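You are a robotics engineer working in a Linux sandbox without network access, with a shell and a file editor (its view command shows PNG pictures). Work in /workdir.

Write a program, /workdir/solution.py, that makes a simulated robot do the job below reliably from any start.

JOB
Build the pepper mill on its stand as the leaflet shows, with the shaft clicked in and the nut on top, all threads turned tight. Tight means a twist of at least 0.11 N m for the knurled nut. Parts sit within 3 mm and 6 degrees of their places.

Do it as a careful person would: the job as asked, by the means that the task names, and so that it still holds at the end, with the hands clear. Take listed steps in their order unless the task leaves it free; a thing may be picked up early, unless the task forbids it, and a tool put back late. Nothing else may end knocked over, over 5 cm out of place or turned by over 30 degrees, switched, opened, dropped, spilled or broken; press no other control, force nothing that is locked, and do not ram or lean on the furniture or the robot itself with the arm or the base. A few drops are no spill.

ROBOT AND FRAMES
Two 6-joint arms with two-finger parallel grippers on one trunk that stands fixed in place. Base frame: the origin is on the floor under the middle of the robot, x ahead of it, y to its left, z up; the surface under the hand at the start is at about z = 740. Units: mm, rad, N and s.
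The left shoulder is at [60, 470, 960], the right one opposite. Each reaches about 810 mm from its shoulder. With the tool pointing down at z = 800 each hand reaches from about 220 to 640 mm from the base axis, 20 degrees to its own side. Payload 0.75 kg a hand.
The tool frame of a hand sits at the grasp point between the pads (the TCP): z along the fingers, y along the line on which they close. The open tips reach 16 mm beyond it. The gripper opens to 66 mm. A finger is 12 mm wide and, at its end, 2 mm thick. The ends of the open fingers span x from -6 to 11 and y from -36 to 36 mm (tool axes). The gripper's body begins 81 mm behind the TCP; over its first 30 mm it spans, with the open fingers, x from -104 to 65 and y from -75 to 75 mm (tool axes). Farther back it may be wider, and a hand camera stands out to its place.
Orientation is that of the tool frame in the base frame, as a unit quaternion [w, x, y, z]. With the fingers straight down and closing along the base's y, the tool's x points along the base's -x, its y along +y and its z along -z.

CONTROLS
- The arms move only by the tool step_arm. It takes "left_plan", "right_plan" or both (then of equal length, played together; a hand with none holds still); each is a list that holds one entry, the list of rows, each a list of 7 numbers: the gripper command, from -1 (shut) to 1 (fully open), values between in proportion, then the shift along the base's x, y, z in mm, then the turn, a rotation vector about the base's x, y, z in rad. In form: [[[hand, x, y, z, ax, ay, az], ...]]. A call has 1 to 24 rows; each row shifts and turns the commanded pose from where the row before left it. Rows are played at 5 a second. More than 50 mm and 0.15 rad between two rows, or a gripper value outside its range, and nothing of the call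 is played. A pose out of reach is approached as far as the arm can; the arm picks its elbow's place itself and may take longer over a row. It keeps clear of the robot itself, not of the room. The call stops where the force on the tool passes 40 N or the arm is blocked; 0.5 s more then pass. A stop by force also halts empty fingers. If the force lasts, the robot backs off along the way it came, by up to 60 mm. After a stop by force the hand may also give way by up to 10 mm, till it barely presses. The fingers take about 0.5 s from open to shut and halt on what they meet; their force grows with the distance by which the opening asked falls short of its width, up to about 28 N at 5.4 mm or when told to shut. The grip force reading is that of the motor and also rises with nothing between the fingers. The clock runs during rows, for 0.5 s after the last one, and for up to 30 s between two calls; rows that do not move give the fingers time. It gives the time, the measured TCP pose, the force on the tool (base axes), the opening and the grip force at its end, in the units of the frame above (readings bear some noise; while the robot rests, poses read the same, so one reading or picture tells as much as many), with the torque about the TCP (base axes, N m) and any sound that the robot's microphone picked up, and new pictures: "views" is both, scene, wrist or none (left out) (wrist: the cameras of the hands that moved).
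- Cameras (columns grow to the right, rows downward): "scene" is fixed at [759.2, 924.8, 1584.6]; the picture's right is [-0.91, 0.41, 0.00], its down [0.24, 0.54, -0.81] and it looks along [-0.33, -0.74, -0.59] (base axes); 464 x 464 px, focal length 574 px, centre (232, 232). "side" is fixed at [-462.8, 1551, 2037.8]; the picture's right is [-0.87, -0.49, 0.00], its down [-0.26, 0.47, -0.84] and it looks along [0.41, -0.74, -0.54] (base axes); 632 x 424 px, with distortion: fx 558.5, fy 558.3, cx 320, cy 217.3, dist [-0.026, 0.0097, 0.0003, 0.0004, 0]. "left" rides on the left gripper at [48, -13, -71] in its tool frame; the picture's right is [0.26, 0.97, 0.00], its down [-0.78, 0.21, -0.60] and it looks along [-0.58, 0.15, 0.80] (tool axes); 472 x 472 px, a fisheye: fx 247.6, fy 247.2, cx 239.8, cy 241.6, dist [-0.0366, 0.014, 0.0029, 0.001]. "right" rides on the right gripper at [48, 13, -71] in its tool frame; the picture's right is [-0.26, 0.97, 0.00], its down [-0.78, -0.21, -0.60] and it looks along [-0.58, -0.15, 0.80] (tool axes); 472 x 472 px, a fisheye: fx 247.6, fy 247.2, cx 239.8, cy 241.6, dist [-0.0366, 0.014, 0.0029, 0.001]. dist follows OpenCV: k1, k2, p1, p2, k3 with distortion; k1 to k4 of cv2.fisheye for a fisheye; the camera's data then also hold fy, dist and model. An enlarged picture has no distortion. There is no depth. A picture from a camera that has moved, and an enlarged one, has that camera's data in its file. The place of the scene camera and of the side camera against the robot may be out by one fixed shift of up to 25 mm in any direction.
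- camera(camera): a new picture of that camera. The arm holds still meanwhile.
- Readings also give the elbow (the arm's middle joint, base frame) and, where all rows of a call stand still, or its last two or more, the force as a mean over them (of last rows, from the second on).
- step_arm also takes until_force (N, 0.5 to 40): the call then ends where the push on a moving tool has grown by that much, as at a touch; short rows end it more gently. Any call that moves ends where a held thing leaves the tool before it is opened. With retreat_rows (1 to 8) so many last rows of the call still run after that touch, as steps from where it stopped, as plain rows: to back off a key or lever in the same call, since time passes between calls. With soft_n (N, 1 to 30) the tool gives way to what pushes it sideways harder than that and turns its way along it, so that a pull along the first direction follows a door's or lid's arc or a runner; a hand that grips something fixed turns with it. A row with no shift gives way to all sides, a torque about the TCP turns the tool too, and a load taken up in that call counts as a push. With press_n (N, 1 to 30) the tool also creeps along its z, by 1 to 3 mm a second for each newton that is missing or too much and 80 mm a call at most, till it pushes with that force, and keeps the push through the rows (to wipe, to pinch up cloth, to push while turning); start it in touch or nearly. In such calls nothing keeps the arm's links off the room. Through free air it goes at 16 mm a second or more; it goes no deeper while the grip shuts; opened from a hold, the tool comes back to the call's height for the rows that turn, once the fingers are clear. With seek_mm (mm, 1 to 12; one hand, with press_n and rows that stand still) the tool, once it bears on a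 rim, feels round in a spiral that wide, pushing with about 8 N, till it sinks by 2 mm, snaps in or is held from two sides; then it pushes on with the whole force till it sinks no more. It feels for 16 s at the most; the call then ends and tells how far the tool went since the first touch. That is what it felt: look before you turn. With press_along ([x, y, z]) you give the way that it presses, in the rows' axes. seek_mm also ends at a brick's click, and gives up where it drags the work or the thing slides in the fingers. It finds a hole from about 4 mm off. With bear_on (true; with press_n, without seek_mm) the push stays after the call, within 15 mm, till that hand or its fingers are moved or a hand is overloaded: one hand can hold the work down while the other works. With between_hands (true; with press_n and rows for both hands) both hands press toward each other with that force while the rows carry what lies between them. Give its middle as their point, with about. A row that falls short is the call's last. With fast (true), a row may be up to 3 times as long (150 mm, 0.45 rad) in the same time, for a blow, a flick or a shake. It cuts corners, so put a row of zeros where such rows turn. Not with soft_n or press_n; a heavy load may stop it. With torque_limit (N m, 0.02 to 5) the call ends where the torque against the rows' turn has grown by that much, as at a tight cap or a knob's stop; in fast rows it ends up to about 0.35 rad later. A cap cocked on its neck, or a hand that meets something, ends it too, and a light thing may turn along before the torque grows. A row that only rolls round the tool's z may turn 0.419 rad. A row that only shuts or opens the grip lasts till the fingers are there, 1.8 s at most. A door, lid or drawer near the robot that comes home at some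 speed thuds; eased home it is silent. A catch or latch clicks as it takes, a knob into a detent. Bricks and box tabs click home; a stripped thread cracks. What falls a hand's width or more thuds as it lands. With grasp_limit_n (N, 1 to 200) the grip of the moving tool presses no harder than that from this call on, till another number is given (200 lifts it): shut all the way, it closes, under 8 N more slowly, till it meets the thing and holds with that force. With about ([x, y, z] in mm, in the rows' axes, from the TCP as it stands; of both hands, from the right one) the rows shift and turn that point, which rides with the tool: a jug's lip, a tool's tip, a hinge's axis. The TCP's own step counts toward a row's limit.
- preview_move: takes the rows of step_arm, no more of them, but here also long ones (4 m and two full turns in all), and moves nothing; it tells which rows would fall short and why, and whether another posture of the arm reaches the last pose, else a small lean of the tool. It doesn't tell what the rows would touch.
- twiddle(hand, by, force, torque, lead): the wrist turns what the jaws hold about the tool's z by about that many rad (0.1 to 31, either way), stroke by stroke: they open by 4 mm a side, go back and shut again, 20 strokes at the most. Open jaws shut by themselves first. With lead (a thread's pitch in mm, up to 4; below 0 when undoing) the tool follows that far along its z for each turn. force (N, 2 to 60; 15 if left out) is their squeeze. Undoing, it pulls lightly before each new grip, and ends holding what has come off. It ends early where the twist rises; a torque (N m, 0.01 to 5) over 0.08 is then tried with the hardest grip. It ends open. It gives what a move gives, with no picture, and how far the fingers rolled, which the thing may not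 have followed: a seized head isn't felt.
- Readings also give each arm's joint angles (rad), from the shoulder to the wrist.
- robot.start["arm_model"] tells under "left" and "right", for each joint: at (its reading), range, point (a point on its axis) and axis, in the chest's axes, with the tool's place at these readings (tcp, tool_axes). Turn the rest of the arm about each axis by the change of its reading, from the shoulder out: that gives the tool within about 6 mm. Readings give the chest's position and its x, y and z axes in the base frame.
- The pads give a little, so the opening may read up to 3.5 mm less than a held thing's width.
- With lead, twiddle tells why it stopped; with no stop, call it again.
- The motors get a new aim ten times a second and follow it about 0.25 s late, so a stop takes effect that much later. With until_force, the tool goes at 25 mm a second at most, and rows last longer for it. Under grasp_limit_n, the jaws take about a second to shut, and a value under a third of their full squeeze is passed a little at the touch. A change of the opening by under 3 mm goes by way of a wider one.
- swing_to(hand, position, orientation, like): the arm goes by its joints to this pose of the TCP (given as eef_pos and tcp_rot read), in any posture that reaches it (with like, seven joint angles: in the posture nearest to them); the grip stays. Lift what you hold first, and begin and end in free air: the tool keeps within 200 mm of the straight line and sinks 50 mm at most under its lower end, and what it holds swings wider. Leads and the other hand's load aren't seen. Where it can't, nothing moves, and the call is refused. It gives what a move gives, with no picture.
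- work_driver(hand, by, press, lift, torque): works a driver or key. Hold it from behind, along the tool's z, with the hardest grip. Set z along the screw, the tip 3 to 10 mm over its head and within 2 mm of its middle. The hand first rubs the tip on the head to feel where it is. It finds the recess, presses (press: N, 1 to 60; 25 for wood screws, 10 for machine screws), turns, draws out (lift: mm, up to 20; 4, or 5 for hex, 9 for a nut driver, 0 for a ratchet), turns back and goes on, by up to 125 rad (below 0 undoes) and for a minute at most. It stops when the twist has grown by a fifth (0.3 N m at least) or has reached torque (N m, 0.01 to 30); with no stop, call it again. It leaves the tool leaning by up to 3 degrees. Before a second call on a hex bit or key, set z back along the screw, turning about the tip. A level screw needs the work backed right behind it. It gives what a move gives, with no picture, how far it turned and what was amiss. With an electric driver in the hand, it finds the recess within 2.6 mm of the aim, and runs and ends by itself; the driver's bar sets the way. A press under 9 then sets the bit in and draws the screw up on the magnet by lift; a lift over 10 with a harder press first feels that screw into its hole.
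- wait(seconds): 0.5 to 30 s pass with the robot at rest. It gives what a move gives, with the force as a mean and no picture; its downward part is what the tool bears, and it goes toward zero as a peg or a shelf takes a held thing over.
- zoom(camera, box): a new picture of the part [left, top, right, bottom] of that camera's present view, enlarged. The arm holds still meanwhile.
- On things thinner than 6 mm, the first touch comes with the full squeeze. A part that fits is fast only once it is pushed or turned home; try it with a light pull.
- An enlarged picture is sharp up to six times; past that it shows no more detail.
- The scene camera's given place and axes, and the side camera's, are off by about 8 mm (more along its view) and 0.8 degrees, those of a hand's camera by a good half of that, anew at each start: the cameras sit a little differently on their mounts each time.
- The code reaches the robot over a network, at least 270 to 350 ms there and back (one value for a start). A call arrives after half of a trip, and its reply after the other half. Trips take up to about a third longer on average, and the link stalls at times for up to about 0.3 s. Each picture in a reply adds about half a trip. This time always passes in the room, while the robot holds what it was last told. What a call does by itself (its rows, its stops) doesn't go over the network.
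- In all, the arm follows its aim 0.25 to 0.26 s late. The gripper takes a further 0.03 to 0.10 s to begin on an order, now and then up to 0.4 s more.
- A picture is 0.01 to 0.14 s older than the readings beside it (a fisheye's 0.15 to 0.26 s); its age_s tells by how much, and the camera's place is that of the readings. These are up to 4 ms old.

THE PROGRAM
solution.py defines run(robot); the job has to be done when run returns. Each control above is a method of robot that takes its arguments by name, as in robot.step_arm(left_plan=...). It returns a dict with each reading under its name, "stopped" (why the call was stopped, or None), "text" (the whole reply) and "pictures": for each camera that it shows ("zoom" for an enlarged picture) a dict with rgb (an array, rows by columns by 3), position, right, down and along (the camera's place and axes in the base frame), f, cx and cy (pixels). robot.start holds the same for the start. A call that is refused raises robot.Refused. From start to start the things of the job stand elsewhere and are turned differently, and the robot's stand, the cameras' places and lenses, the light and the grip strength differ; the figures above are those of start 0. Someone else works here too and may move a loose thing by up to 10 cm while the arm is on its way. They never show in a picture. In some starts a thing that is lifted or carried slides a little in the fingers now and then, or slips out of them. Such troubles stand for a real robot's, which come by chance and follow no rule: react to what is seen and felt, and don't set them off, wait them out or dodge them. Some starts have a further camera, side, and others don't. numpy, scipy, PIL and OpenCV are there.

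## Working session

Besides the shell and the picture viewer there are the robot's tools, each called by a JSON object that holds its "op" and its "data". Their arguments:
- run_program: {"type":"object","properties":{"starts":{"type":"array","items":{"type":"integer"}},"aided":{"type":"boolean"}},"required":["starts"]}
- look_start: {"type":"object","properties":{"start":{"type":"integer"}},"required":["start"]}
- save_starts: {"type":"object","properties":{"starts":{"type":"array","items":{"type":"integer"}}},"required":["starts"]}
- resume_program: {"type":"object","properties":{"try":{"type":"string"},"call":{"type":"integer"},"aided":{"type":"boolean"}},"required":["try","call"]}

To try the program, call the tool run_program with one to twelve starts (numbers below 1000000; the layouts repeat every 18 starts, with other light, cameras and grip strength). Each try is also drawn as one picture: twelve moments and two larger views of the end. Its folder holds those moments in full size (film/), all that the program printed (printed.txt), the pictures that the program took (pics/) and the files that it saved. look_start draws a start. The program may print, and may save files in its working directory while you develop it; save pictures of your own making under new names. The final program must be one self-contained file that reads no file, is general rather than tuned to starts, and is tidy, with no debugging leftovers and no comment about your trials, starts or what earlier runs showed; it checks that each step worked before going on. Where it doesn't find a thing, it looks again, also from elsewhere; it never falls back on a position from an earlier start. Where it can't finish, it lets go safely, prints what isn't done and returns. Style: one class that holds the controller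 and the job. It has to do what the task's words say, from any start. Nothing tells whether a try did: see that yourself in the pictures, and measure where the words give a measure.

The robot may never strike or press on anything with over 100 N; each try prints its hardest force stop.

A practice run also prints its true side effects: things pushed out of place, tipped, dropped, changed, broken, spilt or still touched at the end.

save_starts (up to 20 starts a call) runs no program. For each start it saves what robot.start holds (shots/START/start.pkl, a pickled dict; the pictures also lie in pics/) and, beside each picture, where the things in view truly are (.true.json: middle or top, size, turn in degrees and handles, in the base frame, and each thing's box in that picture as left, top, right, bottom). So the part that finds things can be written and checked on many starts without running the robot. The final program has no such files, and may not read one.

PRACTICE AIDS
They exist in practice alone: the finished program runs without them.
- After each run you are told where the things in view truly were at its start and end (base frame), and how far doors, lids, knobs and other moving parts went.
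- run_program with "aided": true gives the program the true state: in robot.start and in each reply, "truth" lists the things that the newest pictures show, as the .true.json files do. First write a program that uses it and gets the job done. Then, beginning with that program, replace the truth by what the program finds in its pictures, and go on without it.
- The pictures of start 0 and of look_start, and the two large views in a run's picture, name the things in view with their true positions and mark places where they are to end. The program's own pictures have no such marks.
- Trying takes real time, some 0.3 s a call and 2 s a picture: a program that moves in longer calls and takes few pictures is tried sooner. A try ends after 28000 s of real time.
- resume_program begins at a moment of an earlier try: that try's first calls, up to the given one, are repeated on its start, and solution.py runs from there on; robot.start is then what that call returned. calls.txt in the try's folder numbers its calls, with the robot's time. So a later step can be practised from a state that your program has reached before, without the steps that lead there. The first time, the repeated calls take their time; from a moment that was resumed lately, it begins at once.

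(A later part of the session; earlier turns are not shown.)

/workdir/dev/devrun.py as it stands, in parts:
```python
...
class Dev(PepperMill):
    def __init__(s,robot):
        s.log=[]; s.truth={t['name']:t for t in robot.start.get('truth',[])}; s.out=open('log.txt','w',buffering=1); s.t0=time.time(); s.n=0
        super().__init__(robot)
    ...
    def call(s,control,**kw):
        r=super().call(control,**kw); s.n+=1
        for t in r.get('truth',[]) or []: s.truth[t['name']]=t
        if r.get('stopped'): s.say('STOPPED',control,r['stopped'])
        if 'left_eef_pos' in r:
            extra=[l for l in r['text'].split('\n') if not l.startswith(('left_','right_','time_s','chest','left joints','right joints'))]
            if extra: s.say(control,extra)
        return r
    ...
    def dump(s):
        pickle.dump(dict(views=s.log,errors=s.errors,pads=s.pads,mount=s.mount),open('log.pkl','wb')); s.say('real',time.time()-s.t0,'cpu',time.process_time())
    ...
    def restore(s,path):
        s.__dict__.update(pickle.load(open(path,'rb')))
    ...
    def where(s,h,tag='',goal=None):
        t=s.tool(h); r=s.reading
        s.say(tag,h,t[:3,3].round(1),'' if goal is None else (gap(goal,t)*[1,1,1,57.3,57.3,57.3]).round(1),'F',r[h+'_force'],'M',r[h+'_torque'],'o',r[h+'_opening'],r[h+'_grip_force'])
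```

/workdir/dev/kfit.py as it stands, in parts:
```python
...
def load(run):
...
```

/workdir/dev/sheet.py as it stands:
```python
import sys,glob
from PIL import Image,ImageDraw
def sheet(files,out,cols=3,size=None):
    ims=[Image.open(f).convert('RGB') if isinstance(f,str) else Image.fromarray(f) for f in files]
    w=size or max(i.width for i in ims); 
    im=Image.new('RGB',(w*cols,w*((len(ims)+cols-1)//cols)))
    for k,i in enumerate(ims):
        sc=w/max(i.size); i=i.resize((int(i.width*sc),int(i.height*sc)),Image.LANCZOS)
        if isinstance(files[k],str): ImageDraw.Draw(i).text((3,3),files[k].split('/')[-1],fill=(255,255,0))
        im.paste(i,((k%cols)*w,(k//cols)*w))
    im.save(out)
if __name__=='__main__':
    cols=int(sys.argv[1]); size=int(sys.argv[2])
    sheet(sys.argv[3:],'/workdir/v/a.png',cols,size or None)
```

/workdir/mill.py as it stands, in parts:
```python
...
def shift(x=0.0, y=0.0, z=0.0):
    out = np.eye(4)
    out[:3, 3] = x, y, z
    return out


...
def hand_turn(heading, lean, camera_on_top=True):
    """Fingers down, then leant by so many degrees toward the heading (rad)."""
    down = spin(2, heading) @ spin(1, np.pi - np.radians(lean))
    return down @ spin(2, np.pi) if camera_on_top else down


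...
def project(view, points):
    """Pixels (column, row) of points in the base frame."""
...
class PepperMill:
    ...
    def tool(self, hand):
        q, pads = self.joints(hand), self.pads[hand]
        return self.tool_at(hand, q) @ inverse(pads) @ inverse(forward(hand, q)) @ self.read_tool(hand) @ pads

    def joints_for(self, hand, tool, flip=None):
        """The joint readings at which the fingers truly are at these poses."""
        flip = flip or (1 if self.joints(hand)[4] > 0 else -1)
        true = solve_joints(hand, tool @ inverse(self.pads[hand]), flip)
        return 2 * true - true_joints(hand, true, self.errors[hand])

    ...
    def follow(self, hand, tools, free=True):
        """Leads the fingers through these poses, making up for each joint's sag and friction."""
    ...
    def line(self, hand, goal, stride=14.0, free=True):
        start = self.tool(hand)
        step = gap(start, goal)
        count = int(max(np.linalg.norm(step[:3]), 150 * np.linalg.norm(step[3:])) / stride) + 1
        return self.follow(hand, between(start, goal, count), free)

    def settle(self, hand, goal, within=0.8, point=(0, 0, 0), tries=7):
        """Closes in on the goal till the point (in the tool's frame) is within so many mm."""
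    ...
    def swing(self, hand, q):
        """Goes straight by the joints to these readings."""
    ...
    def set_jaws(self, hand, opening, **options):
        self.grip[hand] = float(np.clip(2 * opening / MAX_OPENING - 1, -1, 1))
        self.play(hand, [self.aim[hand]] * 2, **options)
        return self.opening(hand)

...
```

```bash
cd /workdir; cat src/m_ctl.py dev/devrun.py dev/lib.py solution.py
```

```text
# ------------------------------------------------------------------ the controller and the job

PARK = np.array([-0.04, -0.38, 1.82, 0.0, 1.7, -0.04])
TOUR = np.array([
    [-0.61, -0.14, 1.78, 0.68, 1.46, 1.59], [0.25, -0.04, 1.92, 0.82, 0.53, 2.11],
    [0.49, 0.27, 1.35, 0.52, 1.12, 2.16], [0.83, 0.31, 1.28, 0.47, 1.23, 2.12],
    [0.29, 0.16, 1.27, 0.87, 1.68, 1.66], [0.81, -0.02, 1.43, -0.11, 1.34, 0.26],
    [0.92, 0.23, 1.23, 0.08, 1.61, -0.88], [1.08, 0.38, 1.23, -0.75, 1.8, -1.29],
    [0.56, 0.19, 1.35, -0.34, 1.65, -1.44], [0.18, -0.23, 1.76, -0.2, 1.73, -1.03],
    [0.18, -0.06, 1.52, 0.04, 1.6, -0.48]])


class Trouble(Exception):
    """A step did not work."""


class PepperMill:
    """Drives both arms, looks for the parts and builds the mill."""

    def __init__(self, robot):
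        self.robot = robot
        self.reading = robot.start
        self.errors = {h: np.zeros(len(ERROR_SPREAD)) for h in HANDS}
        self.pads = {h: np.eye(4) for h in HANDS}
        self.aim = {h: self.read_tool(h) for h in HANDS}
        self.drift = {h: np.zeros((2, 6)) for h in HANDS}
        self.grip = {h: 1.0 for h in HANDS}
        self.lens = {h: robot.start["pictures"][h] for h in HANDS}
        self.mount = {h: inverse(self.read_tool(h)) @ camera_frame(self.lens[h]) for h in HANDS}

    # -------------------------------------------------------------- readings

    def call(self, control, **arguments):
        reply = getattr(self.robot, control)(**arguments)
        if "left_eef_pos" in reply:
            self.reading = reply
        return reply

    def joints(self, hand):
        return np.delete(self.reading[hand + "_joint angles"], 2)

    def read_tool(self, hand):
        turn = Rotation.from_quat(np.roll(self.reading[hand + "_tcp_rot"], -1))
        return pose(self.reading[hand + "_eef_pos"], turn.as_rotvec())

    def opening(self, hand):
        return self.reading[hand + "_opening"]

    def tool_at(self, hand, q):
        """Where the fingers truly are when the joints read q."""
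        return forward(hand, true_joints(hand, q, self.errors[hand])) @ self.pads[hand]

    def tool(self, hand):
        q, pads = self.joints(hand), self.pads[hand]
        return self.tool_at(hand, q) @ inverse(pads) @ inverse(forward(hand, q)) @ self.read_tool(hand) @ pads

    def joints_for(self, hand, tool, flip=None):
        """The joint readings at which the fingers truly are at these poses."""
        flip = flip or (1 if self.joints(hand)[4] > 0 else -1)
        true = solve_joints(hand, tool @ inverse(self.pads[hand]), flip)
        return 2 * true - true_joints(hand, true, self.errors[hand])

    # -------------------------------------------------------------- moving

    def play(self, hand, aims, **options):
        """Commands these poses, one a row. Gives why the arm stopped short, if it did."""
        rows = []
        for aim in aims:
            step = gap(self.aim[hand], aim)
            count = int(max(np.linalg.norm(step[:3]) / 48, np.linalg.norm(step[3:]) / 0.145)) + 1
            rows += [[self.grip[hand], *(step / count).tolist()]] * count
            self.aim[hand] = aim
        for first in range(0, len(rows), 24):
            reply = self.call("step_arm", **{hand + "_plan": [rows[first:first + 24]]}, **options)
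            if reply["stopped"]:
                self.aim[hand] = self.read_tool(hand)
                return reply["stopped"]
        return None

    def follow(self, hand, tools, free=True):
        """Leads the fingers through these poses, making up for each joint's sag and friction."""
        here = self.joints_for(hand, self.tool(hand))
        path = self.joints_for(hand, np.asarray(tools))
        if not np.isfinite(path).all():
            raise Trouble("a pose is out of reach")
        read = solve_joints(hand, self.read_tool(hand), np.sign(here[4]))
        path = read + wrap(np.vstack([here, path]) - here)
        way = np.clip(np.diff(path, axis=0) / 0.0008, -1, 1)
        way = np.vstack([way[:1], way])
        middle, half = dead_band(hand, path)
        drift = self.drift[hand]
        command = path - middle + way * half - (drift[0] * (1 - way) + drift[1] * (1 + way)) / 2
        stopped = self.play(hand, forward(hand, command[0 if len(tools) > 1 else 1:]))
        if free and not stopped:
            miss = wrap(self.joints_for(hand, self.tool(hand)) - here - (path[-1] - read))
            drift += 0.6 * np.clip(miss, -0.015, 0.015) * np.maximum([-way[-1], way[-1]], 0)
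        return stopped

    def line(self, hand, goal, stride=14.0, free=True):
        start = self.tool(hand)
        step = gap(start, goal)
        count = int(max(np.linalg.norm(step[:3]), 150 * np.linalg.norm(step[3:])) / stride) + 1
        return self.follow(hand, between(start, goal, count), free)

    def settle(self, hand, goal, within=0.8, point=(0, 0, 0), tries=7):
        """Closes in on the goal till the point (in the tool's frame) is within so many mm."""
        for _ in range(tries):
            tool = self.tool(hand)
            miss = (apply(goal, point) - apply(tool, point)) * [1, 1, 0.6]
            if np.linalg.norm(miss) < within and np.linalg.norm(gap(tool, goal)[3:]) < 0.012:
                return True
            if self.line(hand, goal):
                break
        return False

    def swing(self, hand, q):
        """Goes straight by the joints to these readings."""
        start = self.joints(hand)
        count = int(np.abs((q - start) * [1.6, 1.6, 1.2, 0.7, 0.8, 0.4]).max()) + 1
        for leg in np.linspace(start, q, count + 1)[1:]:
            middle, half = dead_band(hand, leg)
            leg = leg - middle + half * np.clip((q - start) / 0.03, -1, 1)
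            aim = forward(hand, leg)
            reply = self.call("swing_to", hand=hand, position=aim[:3, 3].tolist(),
                              orientation=np.roll(Rotation.from_matrix(aim[:3, :3]).as_quat(), 1).tolist(),
                              like=np.insert(leg, 2, 0).tolist())
            self.aim[hand] = self.read_tool(hand) if reply["stopped"] else aim
            if reply["stopped"]:
                return reply["stopped"]
        self.drift[hand] *= 0.5
        return None

    def set_jaws(self, hand, opening, **options):
        self.grip[hand] = float(np.clip(2 * opening / MAX_OPENING - 1, -1, 1))
        self.play(hand, [self.aim[hand]] * 2, **options)
        return self.opening(hand)

    # -------------------------------------------------------------- looking

    def register(self, view):
        """Gives a view the true place of its camera and of its hand."""
        hand, q = view["hand"], view["q"]
        view["frame"] = true_camera(view, self.errors[hand])
        view["tool"] = view["frame"] @ inverse(self.eye(hand))
        return view

    def eye(self, hand):
        """The camera's pose in the frame of the fingers."""
        return inverse(self.pads[hand]) @ nudged(self.mount[hand], self.errors[hand][11:])

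    def look(self, hand, points=None, margin=0.0):
        """A picture from this hand; enlarged to these points and so many mm round them, if given."""
        if points is None:
            view = dict(self.call("camera", camera=hand)["pictures"][hand])
        else:
            lens = dict(self.lens[hand], frame=self.tool(hand) @ self.eye(hand))
            points = np.reshape(points, (-1, 3))
            around = (points[:, None] + margin * np.vstack([np.eye(3), -np.eye(3)])).reshape(-1, 3)
            pixels = project(lens, around)
            size = lens["rgb"].shape[0]
            half = np.clip(np.ptp(pixels, axis=0).max() / 2, 36, 150)
            middle = np.clip((pixels.min(0) + pixels.max(0)) / 2, half, size - half)
            box = [int(round(v)) for v in (*(middle - half), *(middle + half))]
            view = dict(self.call("zoom", camera=hand, box=box)["pictures"]["zoom"])
        view.update(hand=hand, q=self.joints(hand), read=camera_frame(view), opening=self.opening(hand))
        return self.register(view)

from lib import *
class Dev(PepperMill):
    def __init__(s,robot):
        s.log=[]; s.truth={t['name']:t for t in robot.start.get('truth',[])}; s.out=open('log.txt','w',buffering=1); s.t0=time.time(); s.n=0
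        super().__init__(robot)
    def say(s,*a): print('[%d %.0fs]'%(s.n,s.reading['time_s']),*a,file=s.out)
    def call(s,control,**kw):
        r=super().call(control,**kw); s.n+=1
        for t in r.get('truth',[]) or []: s.truth[t['name']]=t
        if r.get('stopped'): s.say('STOPPED',control,r['stopped'])
        if 'left_eef_pos' in r:
            extra=[l for l in r['text'].split('\n') if not l.startswith(('left_','right_','time_s','chest','left joints','right joints'))]
            if extra: s.say(control,extra)
        return r
    def look(s,*a,**kw):
        v=super().look(*a,**kw); v['truth']=dict(s.truth); v['n']=s.n; s.log.append(v); return v
    def dump(s):
        pickle.dump(dict(views=s.log,errors=s.errors,pads=s.pads,mount=s.mount),open('log.pkl','wb')); s.say('real',time.time()-s.t0,'cpu',time.process_time())
    def state(s):
        return {k:v for k,v in s.__dict__.items() if k not in('robot','out','log','t0','reading')}
    def checkpoint(s,name):
        pickle.dump(s.state(),open(name+'.ck','wb')); s.say('CHECKPOINT',name)
    def restore(s,path):
        s.__dict__.update(pickle.load(open(path,'rb')))
    def T(s,name): return np.array(s.truth[name]['centre'])
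    def where(s,h,tag='',goal=None):
        t=s.tool(h); r=s.reading
        s.say(tag,h,t[:3,3].round(1),'' if goal is None else (gap(goal,t)*[1,1,1,57.3,57.3,57.3]).round(1),'F',r[h+'_force'],'M',r[h+'_torque'],'o',r[h+'_opening'],r[h+'_grip_force'])
import sys,pickle,time,glob,os,json
sys.path.insert(0,'/workdir/dev')
for _f in sorted(glob.glob('/workdir/src/*.py')): pass
exec(compile(''.join(open(_f).read() for _f in sorted(glob.glob('/workdir/src/*.py'))),'/workdir/mill.py','exec'))
open('/workdir/mill.py','w').write(''.join(open(_f).read() for _f in sorted(glob.glob('/workdir/src/*.py'))))
from sheet import sheet
np.set_printoptions(precision=2,suppress=True,linewidth=200)
import sys; sys.path.insert(0,'/workdir/dev')
from devrun import *
def run(robot):
    d=Dev(robot)
    try:
        for h in HANDS:
            a=d.aim[h].copy(); a[2,3]=max(a[2,3],1050); d.play(h,[a]); d.swing(h,PARK)
        V=[]
        for h in HANDS:
            own=[]
            for q in TOUR: d.swing(h,q); own.append(d.look(h))
            d.swing(h,PARK)
            g=np.array([cv2.cvtColor(v['rgb'],cv2.COLOR_RGB2GRAY) for v in own])
            for v in own: v['free']=cv2.erode((np.percentile(g,85,axis=0)>105).astype(np.uint8),np.ones((9,9)))
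            V+=own
        d.errors,cov,P,cnt=adjust_arms(V,feature_tracks(V)); d.say(cnt)
        for v in V: d.register(v)
        d.checkpoint('cal')
        # survey zooms
        for h in HANDS:
            s=SIDE[h]
            for x,y,hd,ln,top,aims in((480,-520,0,0,False,[(450,-560)]),(470,-330,0,5,False,[(450,-300)]),(400,-150,60,25,True,[(450,-50)])):
                T=shift(x,s*y,1110)@hand_turn(np.radians(hd*s),ln,top); q=d.joints_for(h,T,1); d.say(h,q)
                if not np.isfinite(q).all(): continue
                d.swing(h,q)
                for ax,ay in aims: d.look(h,[ax,s*ay,745],200)
            d.swing(h,PARK)
        d.checkpoint('survey')
    finally: d.dump()
```

```bash
cd /workdir; for s in 0 5 7 13; do echo == $s; cat runs/008_start$s/log.txt | cut -c1-260 | head -20; done; ls runs/008_start0 runs/008_start0/pics | head -60; cat dev/sheet.py dev/ov.py
```

```text
== 0
[54 64s] [114 245 174 105 177 246 124 119  76 188 134 100 280 149  87  91 201 137 252 178 207 227]
[54 64s] CHECKPOINT cal
[54 64s] left [-0.09  0.25  1.07 -0.06  1.82 -0.14]
[57 73s] left [ 0.37  0.23  1.11 -0.09  1.73  0.32]
[59 75s] left [0.72 0.1  1.34 0.09 1.29 2.75]
[63 83s] right [-0.12  0.26  1.07 -0.02  1.85 -0.07]
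[66 86s] right [ 0.34  0.23  1.11 -0.05  1.76  0.38]
[68 88s] right [0.69 0.11 1.34 0.14 1.33 2.82]
[72 96s] CHECKPOINT survey
[72 96s] real 167.3501968383789 cpu 6.759968973
== 5
[53 63s] [ 97 250 183  92 115 212  98 170 134 138 145 140 298 205 130 177 262 185 241 168 296 250]
[53 63s] CHECKPOINT cal
[53 63s] left [-0.1   0.25  1.07 -0.04  1.81 -0.05]
[56 72s] left [ 0.36  0.23  1.11 -0.06  1.72  0.4 ]
[58 74s] left [0.71 0.1  1.34 0.12 1.29 2.84]
[62 82s] right [-0.13  0.25  1.07  0.02  1.85 -0.09]
[65 85s] right [ 0.33  0.22  1.11 -0.01  1.75  0.37]
[67 87s] right [0.68 0.1  1.34 0.17 1.32 2.8 ]
[71 95s] CHECKPOINT survey
[71 95s] real 176.69845366477966 cpu 6.353952395
== 7
[54 64s] [107 251 126  88 104 176  75 200 155 178 217 166 209 147 115 103 203 137 181 146 254 220]
[54 64s] CHECKPOINT cal
[54 64s] left [-0.09  0.26  1.06 -0.04  1.8  -0.13]
[57 72s] left [ 0.37  0.23  1.1  -0.07  1.7   0.33]
[59 74s] left [0.72 0.11 1.33 0.11 1.27 2.77]
[63 82s] right [-0.11  0.26  1.08 -0.05  1.82 -0.15]
[66 85s] right [ 0.35  0.23  1.12 -0.08  1.72  0.31]
[68 87s] right [0.7  0.11 1.35 0.1  1.29 2.74]
[72 95s] CHECKPOINT survey
[72 95s] real 185.0512626171112 cpu 6.246998929
== 13
[54 63s] [ 47 285 188 147 224 185 170 148 168 203 143 157 326 165 161 123 271 234 327 284 279 301]
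[54 63s] CHECKPOINT cal
[54 63s] left [-0.12  0.26  1.07  0.    1.82 -0.09]
[57 72s] left [ 0.35  0.24  1.11 -0.02  1.73  0.37]
[59 74s] left [0.7  0.11 1.34 0.16 1.29 2.81]
[63 82s] right [-0.12  0.26  1.08 -0.02  1.82 -0.13]
[66 85s] right [ 0.35  0.23  1.12 -0.05  1.72  0.33]
[68 87s] right [0.69 0.11 1.35 0.14 1.29 2.76]
[72 95s] CHECKPOINT survey
[72 95s] real 185.56767964363098 cpu 6.779986052
runs/008_start0:
cal.ck
calls.txt
film
film.png
log.pkl
log.txt
pics
printed.txt
solution.py
survey.ck

runs/008_start0/pics:
000_left.json
000_left.png
000_right.json
000_right.png
000_scene.json
000_scene.png
000_side.json
000_side.png
010_left.json
010_left.png
013_left.json
013_left.png
016_left.json
016_left.png
018_left.json
018_left.png
020_left.json
020_left.png
023_left.json
023_left.png
025_left.json
025_left.png
027_left.json
027_left.png
030_left.json
030_left.png
032_left.json
032_left.png
035_left.json
035_left.png
038_right.json
038_right.png
042_right.json
042_right.png
044_right.json
044_right.png
047_right.json
047_right.png
049_right.json
049_right.png
051_right.json
051_right.png
054_right.json
054_right.png
056_right.json
056_right.png
059_right.json
import sys,glob
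from PIL import Image,ImageDraw
def sheet(files,out,cols=3,size=None):
    ims=[Image.open(f).convert('RGB') if isinstance(f,str) else Image.fromarray(f) for f in files]
    w=size or max(i.width for i in ims); 
    im=Image.new('RGB',(w*cols,w*((len(ims)+cols-1)//cols)))
    for k,i in enumerate(ims):
        sc=w/max(i.size); i=i.resize((int(i.width*sc),int(i.height*sc)),Image.LANCZOS)
        if isinstance(files[k],str): ImageDraw.Draw(i).text((3,3),files[k].split('/')[-1],fill=(255,255,0))
        im.paste(i,((k%cols)*w,(k//cols)*w))
    im.save(out)
if __name__=='__main__':
    cols=int(sys.argv[1]); size=int(sys.argv[2])
    sheet(sys.argv[3:],'/workdir/v/a.png',cols,size or None)
import sys; sys.path.insert(0,'/workdir/dev')
from base import *
from sheet import sheet
import cv2
L=pickle.load(open(sys.argv[1],'rb'))
out=[]
for i in map(int,sys.argv[2:]):
    e=L[i]; im=cv2.resize(e['pic']['rgb'],None,fx=1.5,fy=1.5)
    for t in e['truth']:
        if 'board' in t['name'] or 'leaflet' in t['name']: continue
        c=np.array(t['centre']); a=np.linspace(0,2*np.pi,40)
        for z in t['foot_top_z']:
            r=t['size'][0]/2 if t['name']!='mill stand' else 5
            P=np.stack([c[0]+r*np.cos(a),c[1]+r*np.sin(a),0*a+z],1)
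            uv=project(e['pic'],P)*1.5
            cv2.polylines(im,[np.round(uv*8).astype(np.int32)],True,(0,255,0),1,cv2.LINE_AA,3)
    out.append(im)
sheet(out,'/workdir/v/a.png',2)
```

View /workdir/start0/pics/000_scene.png

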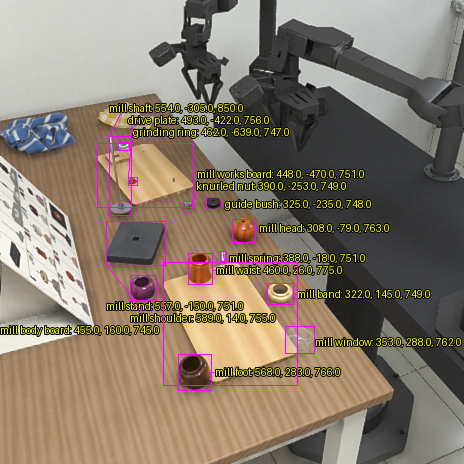

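```bash
cd /workdir; cat > dev/ov2.py <<'E'
import sys; sys.path.insert(0,'/workdir/dev')
from lib import *
L=pickle.load(open(sys.argv[1],'rb'))
V=L['views']; out=[]
for i in map(int,sys.argv[2:]):
    v=V[i]; k=1.5 if v['rgb'].shape[0]<600 else 1; im=cv2.resize(v['rgb'],None,fx=k,fy=k)
    for t in v['truth'].values():
        if 'board' in t['name'] or 'leaflet' in t['name'] or 'foot_top_z' not in t: continue
        c=np.array(t['centre']); a=np.linspace(0,2*np.pi,40)
        for z in t['foot_top_z']:
            r=t['size'][0]/2 if t['name']!='mill stand' else 5
            P=np.stack([c[0]+r*np.cos(a),c[1]+r*np.sin(a),0*a+z],1)
            uv=(project(v,P)+.5)*k-.5
            cv2.polylines(im,[np.round(uv*8).astype(np.int32)],True,(0,255,0),1,cv2.LINE_AA,3)
    out.append(im)
sheet(out,'/workdir/v/a.png',2)
print(len(V),[v['rgb'].shape for v in V[-6:]]); print(list(V[-1]['truth'].values())[:30])
E
python3 dev/ov2.py runs/008_start0/log.pkl 22 23 24 25 26 27 | cut -c1-5000
```

```text
28 [(472, 472, 3), (472, 472, 3), (472, 472, 3), (472, 472, 3), (472, 472, 3), (472, 472, 3)]
[{'name': 'mill stand', 'centre': [557.0, -150.0, 751.0], 'size': [140.0, 110.0, 22.0], 'yaw': -121.0, 'tilt': 0, 'foot_top_z': [740.0, 762.0]}, {'name': 'grinding ring', 'centre': [462.0, -639.0, 747.0], 'size': [32.0, 32.0, 14.0], 'yaw': -92.0, 'tilt': 0, 'foot_top_z': [740.0, 754.0]}, {'name': 'mill spring', 'centre': [388.0, -18.0, 751.0], 'size': [12.0, 12.0, 22.0], 'yaw': 174.0, 'tilt': 0, 'foot_top_z': [740.0, 762.0]}, {'name': 'mill foot', 'centre': [568.0, 283.0, 766.0], 'size': [56.0, 56.0, 41.0], 'yaw': -135.0, 'tilt': 13, 'foot_top_z': [737.0, 794.0]}, {'name': 'mill band', 'centre': [322.0, 145.0, 749.0], 'size': [55.0, 55.0, 19.0], 'yaw': 23.0, 'tilt': 0, 'foot_top_z': [740.0,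 759.0]}, {'name': 'mill waist', 'centre': [460.0, 26.0, 775.0], 'size': [53.0, 53.0, 50.0], 'yaw': -86.0, 'tilt': 0, 'foot_top_z': [750.0, 800.0]}, {'name': 'mill window', 'centre': [353.0, 288.0, 762.0], 'size': [54.0, 54.0, 29.0], 'yaw': -141.0, 'tilt': 18, 'foot_top_z': [736.0, 787.0]}, {'name': 'mill shoulder', 'centre': [589.0, 14.0, 755.0], 'size': [56.0, 56.0, 30.0], 'yaw': 65.0, 'tilt': 0, 'foot_top_z': [740.0, 770.0]}, {'name': 'guide bush', 'centre': [325.0, -235.0, 748.0], 'size': [39.0, 39.0, 16.0], 'yaw': 147.0, 'tilt': 0, 'foot_top_z': [740.0, 756.0]}, {'name': 'drive plate', 'centre': [493.0, -422.0, 756.0], 'size': [26.0, 26.0, 12.0], 'yaw': -123.0, 'tilt': 0, 'foot_top_z': [750.0, 762.0]}, {'name': 'mill head', 'centre': [308.0, -79.0, 763.0], 'size': [56.0, 56.0, 46.0], 'yaw': -95.0, 'tilt': 0, 'foot_top_z': [740.0, 785.0]}, {'name': 'mill shaft', 'centre': [554.0, -305.0, 850.0], 'size': [52.0, 52.0, 220.0], 'yaw': 153.0, 'tilt': 0, 'foot_top_z': [740.0, 960.0]}, {'name': 'knurled nut', 'centre': [390.0, -253.0, 749.0], 'size': [22.0, 22.0, 18.0], 'yaw': 12.0, 'tilt': 0, 'foot_top_z': [740.0, 758.0]}, {'name': 'mill body board', 'centre': [455.0, 160.0, 745.0], 'size': [300.0, 180.0, 10.0], 'yaw': -90.0, 'tilt': 0, 'foot_top_z': [740.0, 750.0]}, {'name': 'mill works board', 'centre': [448.0, -470.0, 751.0], 'size': [300.0, 180.0, 22.0], 'yaw': -83.0, 'tilt': 0, 'foot_top_z': [740.0, 762.0]}, {'name': 'checked napkin', 'centre': [411.0, -832.0, 755.0], 'corners': [[315.0, -793.0, 753.0], [472.0, -925.0, 741.0], [496.0, -829.0, 766.0], [352.0, -737.0, 741.0]], 'top_z': 787.0, 'own_corners': [[437.0, -798.0, 741.0], [472.0, -925.0, 741.0], [437.0, -789.0, 749.0], [352.0, -737.0, 741.0]], 'lies_open': 0.31}, {'name': 'pepper mill leaflet', 'centre': [795.0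, -130.0, 873.0], 'size': [420.0, 193.0, 265.0], 'yaw': -93.0, 'tilt': 0, 'foot_top_z': [740.0, 1005.0]}]
```

View /workdir/v/a.png

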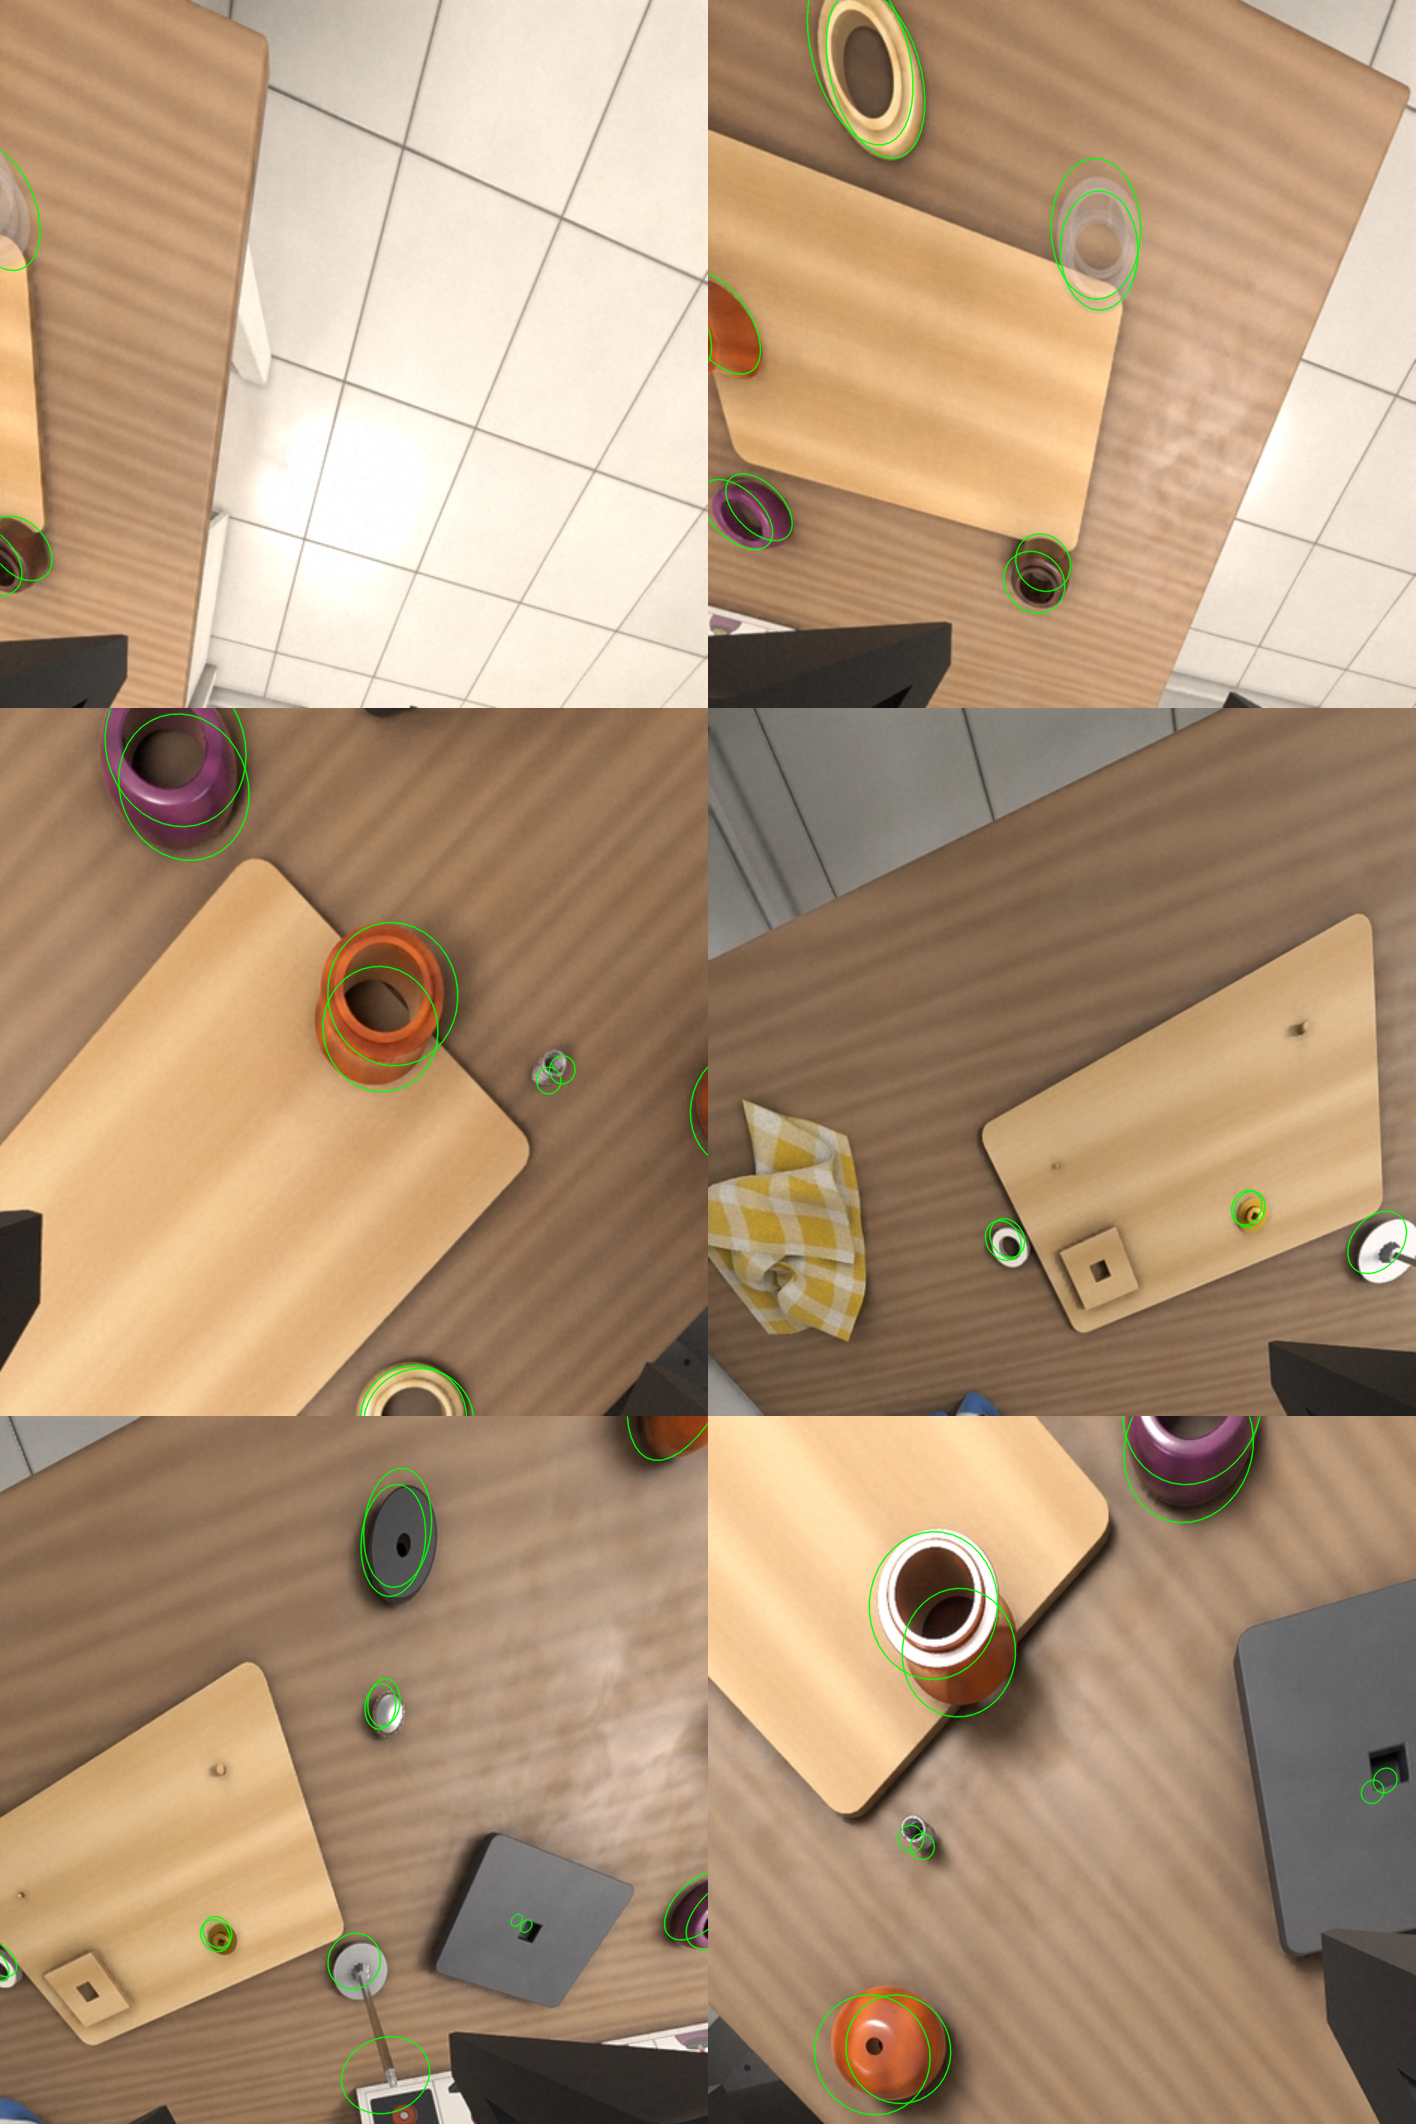

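```bash
cd /workdir; cat > dev/lay.py <<'E'
import json,glob,sys,numpy as np
def layout(n):
    T={}
    for f in sorted(glob.glob(f'/workdir/shots/{n}/**/*.true.json',recursive=True)):
        j=json.load(open(f)); j=j if isinstance(j,list) else j.get('things',j)
        for t in j: T[t['name']]=t
    return T
if __name__=='__main__':
  for n in range(18):
    T=layout(n); c=T['mill stand']['centre']
    d=[np.hypot(c[0]-60,c[1]-s*470) for s in(1,-1)]
    print(n,'stand',c[:2],'d L/R %.0f %.0f'%tuple(d),'|',' '.join('%s(%d,%d%s)'%(k.split()[-1][:4],*t['centre'][:2],'' if t['tilt']<2 else ',t%d'%t['tilt']) for k,t in T.items() if 'tilt' in t and k.split()[-1] in('shaft','ring','spring','foot','band','waist','window','shoulder','bush','plate','head','nut')))
E
python3 dev/lay.py; tail -3 runs/008_start9/calls.txt; grep CHECK runs/008_start9/log.txt
```

```text
0 stand [557.0, -150.0] d L/R 795 591 | ring(462,-639) spri(388,-18) foot(568,283,t13) band(322,145) wais(460,26) wind(353,288,t18) shou(589,14) bush(325,-235) plat(493,-422) head(308,-79) shaf(554,-305) nut(390,-253)
1 stand [379.0, -143.0] d L/R 691 457 | ring(319,-363,t39) spri(262,-175) foot(367,237) band(343,-21) wais(516,-133) wind(450,366,t18) shou(531,106,t16) bush(429,-393) plat(453,-285) head(558,246,t16) shaf(310,-464) nut(266,-358)
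2 stand [520.0, -49.0] d L/R 694 624 | ring(357,-31) spri(529,-185) foot(564,73) band(375,149,t15) wais(323,248) wind(491,388) shou(318,388) bush(398,-159) plat(618,-338) head(467,170) shaf(422,-556) nut(523,-227)
3 stand [510.0, 46.0] d L/R 618 685 | ring(372,19) spri(460,-447) foot(591,309) band(497,549) wais(313,132) wind(308,440) shou(491,173) bush(384,-407) plat(296,-243) head(410,252) shaf(329,-125) nut(534,-83)
4 stand [505.0, 27.0] d L/R 628 667 | ring(587,-222) spri(562,-403) foot(530,523,t16) band(310,152) wais(308,448) wind(595,434) shou(384,457) bush(367,-303) plat(508,-103) head(556,307,t22) shaf(586,-110) nut(469,-429)
5 stand [552.0, 4.0] d L/R 678 683 | ring(503,-308) spri(414,-404) foot(592,325) band(529,506) wais(332,85) wind(464,342) shou(323,342) bush(315,-131) plat(286,-208) head(320,247) shaf(483,-544,t96) nut(428,-162)
6 stand [582.0, -17.0] d L/R 714 691 | ring(587,-392) spri(500,-539) foot(493,304) band(314,369) wais(494,394) wind(330,186) shou(312,-3) bush(326,-505) plat(485,-310) head(587,308) shaf(498,-201) nut(308,-150)
7 stand [448.0, 75.0] d L/R 554 669 | ring(360,-72) spri(647,-283) foot(441,593) band(458,378) wais(557,240,t14) wind(633,549) shou(535,324) bush(637,-69) plat(589,-265) head(636,115) shaf(271,-139,t108) nut(628,-363)
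8 stand [359.0, -121.0] d L/R 662 460 | ring(559,-496) spri(265,-334) foot(523,293,t17) band(535,-12) wais(273,89) wind(342,281) shou(427,297) bush(460,-263,t31) plat(424,-374) head(505,173) shaf(387,-558) nut(539,-329,t180)
9 stand [356.0, -65.0] d L/R 611 502 | ring(317,-310) spri(427,-538) foot(501,439) band(306,141) wais(389,98,t19) wind(594,165) shou(589,299) bush(563,-151) plat(465,-201) head(593,56) shaf(587,-365) nut(392,30)
10 stand [363.0, 36.0] d L/R 529 590 | ring(484,-244) spri(326,-331) foot(559,448,t17) band(470,497) wais(521,-29) wind(320,303) shou(382,551) bush(579,-209) plat(320,-383) head(341,396,t13) shaf(327,-205) nut(402,151)
11 stand [439.0, 19.0] d L/R 589 619 | ring(562,-156) spri(570,-394,t90) foot(396,491) band(602,300,t13) wais(594,-58) wind(597,408,t13) shou(319,215) bush(454,-489) plat(487,-256) head(319,374) shaf(479,-140) nut(405,-287)
12 stand [553.0, 77.0] d L/R 630 736 | ring(350,-31) spri(435,-22) foot(591,226) band(432,392) wais(344,110) wind(585,392) shou(465,251,t20) bush(494,-284) plat(300,-297) head(320,442) shaf(556,-404) nut(362,-253)
13 stand [581.0, -103.0] d L/R 774 637 | ring(390,-404) spri(317,-354) foot(365,232) band(316,-3) wais(596,297) wind(594,178,t17) shou(352,-156) bush(325,-539) plat(341,-235) head(469,225) shaf(592,-531) nut(587,-378,t180)
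14 stand [371.0, 41.0] d L/R 530 598 | ring(407,-401) spri(585,-379) foot(496,362) band(314,267) wais(437,165) wind(587,442) shou(586,270) bush(544,-157,t31) plat(459,-398) head(439,278) shaf(313,-209) nut(432,-131)
15 stand [464.0, 58.0] d L/R 577 665 | ring(304,-453) spri(405,-112) foot(567,421,t13) band(343,329,t13) wais(573,221) wind(471,498) shou(325,-84) bush(288,-211) plat(350,-195) head(310,206) shaf(426,-321) nut(399,-216)
16 stand [368.0, 14.0] d L/R 550 574 | ring(327,-141) spri(401,-143) foot(580,216) band(597,61) wais(593,-75) wind(488,400) shou(444,251) bush(572,-522) plat(513,-296,t42) head(324,233) shaf(316,-482) nut(439,-242)
17 stand [471.0, 14.0] d L/R 614 635 | ring(567,-453) spri(519,-267) foot(390,506) band(314,13) wais(540,140,t13) wind(330,341) shou(392,235) bush(324,-414) plat(576,-214) head(522,269) shaf(334,-148) nut(460,108)
70 88.6 s zoom
71 90.9 s swing_to
72 93.0 s swing_to
[54 62s] CHECKPOINT cal
[72 93s] CHECKPOINT survey
```

```bash
cd /workdir; cat > solution.py <<'E'
import sys; sys.path.insert(0,'/workdir/dev')
from devrun import *
def run(robot):
    d=Dev(robot); d.restore('/workdir/runs/008_start9/survey.ck')
    try:
        h='right'
        # touch table at several leans at a free spot
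        for lean in (0,42,52):
            hd=np.radians(30)
            R=hand_turn(hd,lean,lean>0)
            T=shift(470,-80,900)@R
            d.swing(h,d.joints_for(h,shift(0,0,80)@T,1)); d.set_jaws(h,40)
            T=shift(490,-70,790)@R
            d.line(h,T); d.where(h,'line',T)
            d.settle(h,T,0.6); d.where(h,'settled',T)
            for z in range(772,735,-4):
                T=shift(490,-70,z)@R
                d.follow(h,[T],False); d.where(h,'z%d'%z,T)
                if d.tool(h)[2,3]-z>7: break
            d.call('camera',camera='scene')
            d.line(h,shift(490,-70,950)@R)
        # push the stand with closed fingers in its hole
        c=d.T('mill stand'); R=hand_turn(0,0,False)
        T=shift(c[0],c[1]-95,950)@R
        d.swing(h,d.joints_for(h,T,1)); d.set_jaws(h,0)
        T=shift(c[0],c[1]-95,765)@R; d.line(h,T); d.settle(h,T,1)
        for k in range(1,9):
            T=shift(c[0],c[1]-95+12*k,765)@R
            d.follow(h,[T],False); d.where(h,'push',T)
            if np.linalg.norm(gap(d.tool(h),T)[:3])>30: break
        d.line(h,shift(0,-10,150)@d.tool(h)); d.swing(h,PARK); d.call('camera',camera='scene')
    finally: d.dump()
E
```

```text
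(no output)
```

{"op": "resume_program", "data": {"try": "008_start9", "call": 72, "aided": true}}

```text
start 9: the program crashed; ended at 93 s after 0 calls; force stops 0; side effects: none; picture: runs/009_start9/film.png
truly, at the start (base frame, mm): mill stand middle [356.0, -65.0, 751.0], turned -178.0 degrees; grinding ring middle [317.0, -310.0, 747.0], turned 126.0 degrees; mill spring middle [427.0, -538.0, 751.0], turned 179.0 degrees; mill foot middle [501.0, 439.0, 760.0], turned -165.0 degrees; mill band middle [306.0, 141.0, 749.0], turned 5.0 degrees; mill waist middle [389.0, 98.0, 772.0], turned 144.0 degrees; mill window middle [594.0, 165.0, 754.0], turned 160.0 degrees; mill shoulder middle [589.0, 299.0, 755.0], turned 78.0 degrees; guide bush middle [563.0, -151.0, 748.0], turned -64.0 degrees; drive plate middle [465.0, -201.0, 756.0], turned 174.0 degrees; mill head middle [593.0, 56.0, 763.0], turned -134.0 degrees; mill shaft middle [587.0, -365.0, 850.0], turned -128.0 degrees; knurled nut middle [392.0, 30.0, 749.0], turned -152.0 degrees; mill body board middle [455.0, 260.0, 745.0], turned -90.0 degrees; mill works board middle [430.0, -347.0, 751.0], turned -92.0 degrees
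truly, at the end (base frame, mm): mill stand middle [356.0, -65.0, 751.0], turned -178.0 degrees; grinding ring middle [317.0, -310.0, 747.0], turned 126.0 degrees; mill spring middle [427.0, -538.0, 751.0], turned 179.0 degrees; mill foot middle [501.0, 439.0, 760.0], turned -165.0 degrees; mill band middle [306.0, 141.0, 749.0], turned 5.0 degrees; mill waist middle [389.0, 98.0, 772.0], turned 144.0 degrees; mill window middle [594.0, 165.0, 754.0], turned 160.0 degrees; mill shoulder middle [589.0, 299.0, 755.0], turned 78.0 degrees; guide bush middle [563.0, -151.0, 748.0], turned -64.0 degrees; drive plate middle [465.0, -201.0, 756.0], turned 174.0 degrees; mill head middle [593.0, 56.0, 763.0], turned -134.0 degrees; mill shaft middle [587.0, -365.0, 850.0], turned -128.0 degrees; knurled nut middle [392.0, 30.0, 749.0], turned -152.0 degrees; mill works board middle [430.0, -347.0, 751.0], turned -92.0 degrees; checked napkin middle [411.0, -732.0, 755.0], its own corners [[436.0, -699.0, 741.0], [472.0, -825.0, 741.0], [437.0, -689.0, 749.0], [352.0, -637.0, 741.0]], 31% lying open; mill body board middle [455.0, 260.0, 745.0], turned -90.0 degrees
Traceback (most recent call last):
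  File "solution.py", line 4, in run
    d=Dev(robot); d.restore('/workdir/runs/008_start9/survey.ck')
  File "/workdir/dev/devrun.py", line 5, in __init__
    super().__init__(robot)
    ~~~~~~~~~~~~~~~~^^^^^^^
  File "/workdir/mill.py", line 357, in __init__
    self.lens = {h: robot.start["pictures"][h] for h in HANDS}
                    ~~~~~~~~~~~~~~~~~~~~~~~^^^
KeyError: 'left'
```

```bash
cd /workdir; python3 - <<'E'
s=open('dev/devrun.py').read()
s=s.replace("def __init__(s,robot):","def __init__(s,robot,ck=None):")
s=s.replace("        super().__init__(robot)\n","        if ck: s.robot=robot; s.reading=robot.start; s.restore(ck)\n        else: super().__init__(robot)\n")
open('dev/devrun.py','w').write(s)
s=open('solution.py').read()
s=s.replace("d=Dev(robot); d.restore('/workdir/runs/008_start9/survey.ck')","d=Dev(robot,'/workdir/runs/008_start9/survey.ck')")
open('solution.py','w').write(s)
E
```

```text
(no output)
```

{"op": "resume_program", "data": {"try": "008_start9", "call": 72, "aided": true}}

```text
start 9: the program crashed; ended at 93 s after 0 calls; force stops 0; side effects: none; picture: runs/010_start9/film.png
truly, at the start (base frame, mm): mill stand middle [356.0, -65.0, 751.0], turned -178.0 degrees; grinding ring middle [317.0, -310.0, 747.0], turned 126.0 degrees; mill spring middle [427.0, -538.0, 751.0], turned 179.0 degrees; mill foot middle [501.0, 439.0, 760.0], turned -165.0 degrees; mill band middle [306.0, 141.0, 749.0], turned 5.0 degrees; mill waist middle [389.0, 98.0, 772.0], turned 144.0 degrees; mill window middle [594.0, 165.0, 754.0], turned 160.0 degrees; mill shoulder middle [589.0, 299.0, 755.0], turned 78.0 degrees; guide bush middle [563.0, -151.0, 748.0], turned -64.0 degrees; drive plate middle [465.0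, -201.0, 756.0], turned 174.0 degrees; mill head middle [593.0, 56.0, 763.0], turned -134.0 degrees; mill shaft middle [587.0, -365.0, 850.0], turned -128.0 degrees; knurled nut middle [392.0, 30.0, 749.0], turned -152.0 degrees; mill body board middle [455.0, 260.0, 745.0], turned -90.0 degrees; mill works board middle [430.0, -347.0, 751.0], turned -92.0 degrees
truly, at the end (base frame, mm): mill stand middle [356.0, -65.0, 751.0], turned -178.0 degrees; grinding ring middle [317.0, -310.0, 747.0], turned 126.0 degrees; mill spring middle [427.0, -538.0, 751.0], turned 179.0 degrees; mill foot middle [501.0, 439.0, 760.0], turned -165.0 degrees; mill band middle [306.0, 141.0, 749.0], turned 5.0 degrees; mill waist middle [389.0, 98.0, 772.0], turned 144.0 degrees; mill window middle [594.0, 165.0, 754.0], turned 160.0 degrees; mill shoulder middle [589.0, 299.0, 755.0], turned 78.0 degrees; guide bush middle [563.0, -151.0, 748.0], turned -64.0 degrees; drive plate middle [465.0, -201.0, 756.0], turned 174.0 degrees; mill head middle [593.0, 56.0, 763.0], turned -134.0 degrees; mill shaft middle [587.0, -365.0, 850.0], turned -128.0 degrees; knurled nut middle [392.0, 30.0, 749.0], turned -152.0 degrees; mill works board middle [430.0, -347.0, 751.0], turned -92.0 degrees; checked napkin middle [411.0, -732.0, 755.0], its own corners [[436.0, -699.0, 741.0], [472.0, -825.0, 741.0], [437.0, -689.0, 749.0], [352.0, -637.0, 741.0]], 31% lying open; mill body board middle [455.0, 260.0, 745.0], turned -90.0 degrees
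Traceback (most recent call last):
  File "solution.py", line 12, in run
    d.swing(h,d.joints_for(h,shift(0,0,80)@T,1)); d.set_jaws(h,40)
    ~~~~~~~^^^^^^^^^^^^^^^^^^^^^^^^^^^^^^^^^^^^^
  File "/workdir/mill.py", line 448, in swing
    count = int(np.abs((q - start) * [1.6, 1.6, 1.2, 0.7, 0.8, 0.4]).max()) + 1
            ~~~^^^^^^^^^^^^^^^^^^^^^^^^^^^^^^^^^^^^^^^^^^^^^^^^^^^^^^^^^^^^
ValueError: cannot convert float NaN to integer
```

```bash
cd /workdir; cat $(ls -d runs/* | tail -1)/log.txt | cut -c1-200
```

```text
[72 93s] real 0.005552053451538086 cpu 0.324574741
```

```bash
cd /workdir; sed -i 's/T=shift(470,-80,900)@R/T=shift(470,-120,830)@R/; s/490,-70,950/490,-120,900/; s/490,-70/490,-110/g; s/c\[1\]-95,950/c[1]-95,900/' solution.py
```

```text
(no output)
```

{"op": "resume_program", "data": {"try": "008_start9", "call": 72, "aided": true}}

```text
start 9: the program ran to its end; ended at 178 s after 60 calls; force stops 1, the hardest at 40 N; side effects: none; picture: runs/011_start9/film.png
truly, at the start (base frame, mm): mill stand middle [356.0, -65.0, 751.0], turned -178.0 degrees; grinding ring middle [317.0, -310.0, 747.0], turned 126.0 degrees; mill spring middle [427.0, -538.0, 751.0], turned 179.0 degrees; mill foot middle [501.0, 439.0, 760.0], turned -165.0 degrees; mill band middle [306.0, 141.0, 749.0], turned 5.0 degrees; mill waist middle [389.0, 98.0, 772.0], turned 144.0 degrees; mill window middle [594.0, 165.0, 754.0], turned 160.0 degrees; mill shoulder middle [589.0, 299.0, 755.0], turned 78.0 degrees; guide bush middle [563.0, -151.0, 748.0], turned -64.0 degrees; drive plate middle [465.0, -201.0, 756.0], turned 174.0 degrees; mill head middle [593.0, 56.0, 763.0], turned -134.0 degrees; mill shaft middle [587.0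, -365.0, 850.0], turned -128.0 degrees; knurled nut middle [392.0, 30.0, 749.0], turned -152.0 degrees; mill body board middle [455.0, 260.0, 745.0], turned -90.0 degrees; mill works board middle [430.0, -347.0, 751.0], turned -92.0 degrees
truly, at the end (base frame, mm): mill stand middle [366.0, -15.0, 751.0], turned 179.0 degrees; grinding ring middle [317.0, -310.0, 747.0], turned 126.0 degrees; mill spring middle [427.0, -538.0, 751.0], turned 179.0 degrees; mill foot middle [501.0, 439.0, 760.0], turned -165.0 degrees; mill band middle [306.0, 141.0, 749.0], turned 5.0 degrees; mill waist middle [389.0, 98.0, 772.0], turned 144.0 degrees; mill window middle [594.0, 165.0, 754.0], turned 160.0 degrees; mill shoulder middle [589.0, 299.0, 755.0], turned 78.0 degrees; guide bush middle [563.0, -151.0, 748.0], turned -64.0 degrees; drive plate middle [465.0, -201.0, 756.0], turned 174.0 degrees; mill head middle [593.0, 56.0, 763.0], turned -134.0 degrees; mill shaft middle [587.0, -365.0, 850.0], turned -128.0 degrees; knurled nut middle [394.0, 50.0, 749.0], turned -142.0 degrees; mill works board middle [430.0, -347.0, 751.0], turned -92.0 degrees; checked napkin middle [411.0, -732.0, 755.0], its own corners [[436.0, -699.0, 741.0], [472.0, -825.0, 741.0], [437.0, -689.0, 749.0], [352.0, -637.0, 741.0]], 31% lying open; mill body board middle [455.0, 260.0, 745.0], turned -90.0 degrees
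```

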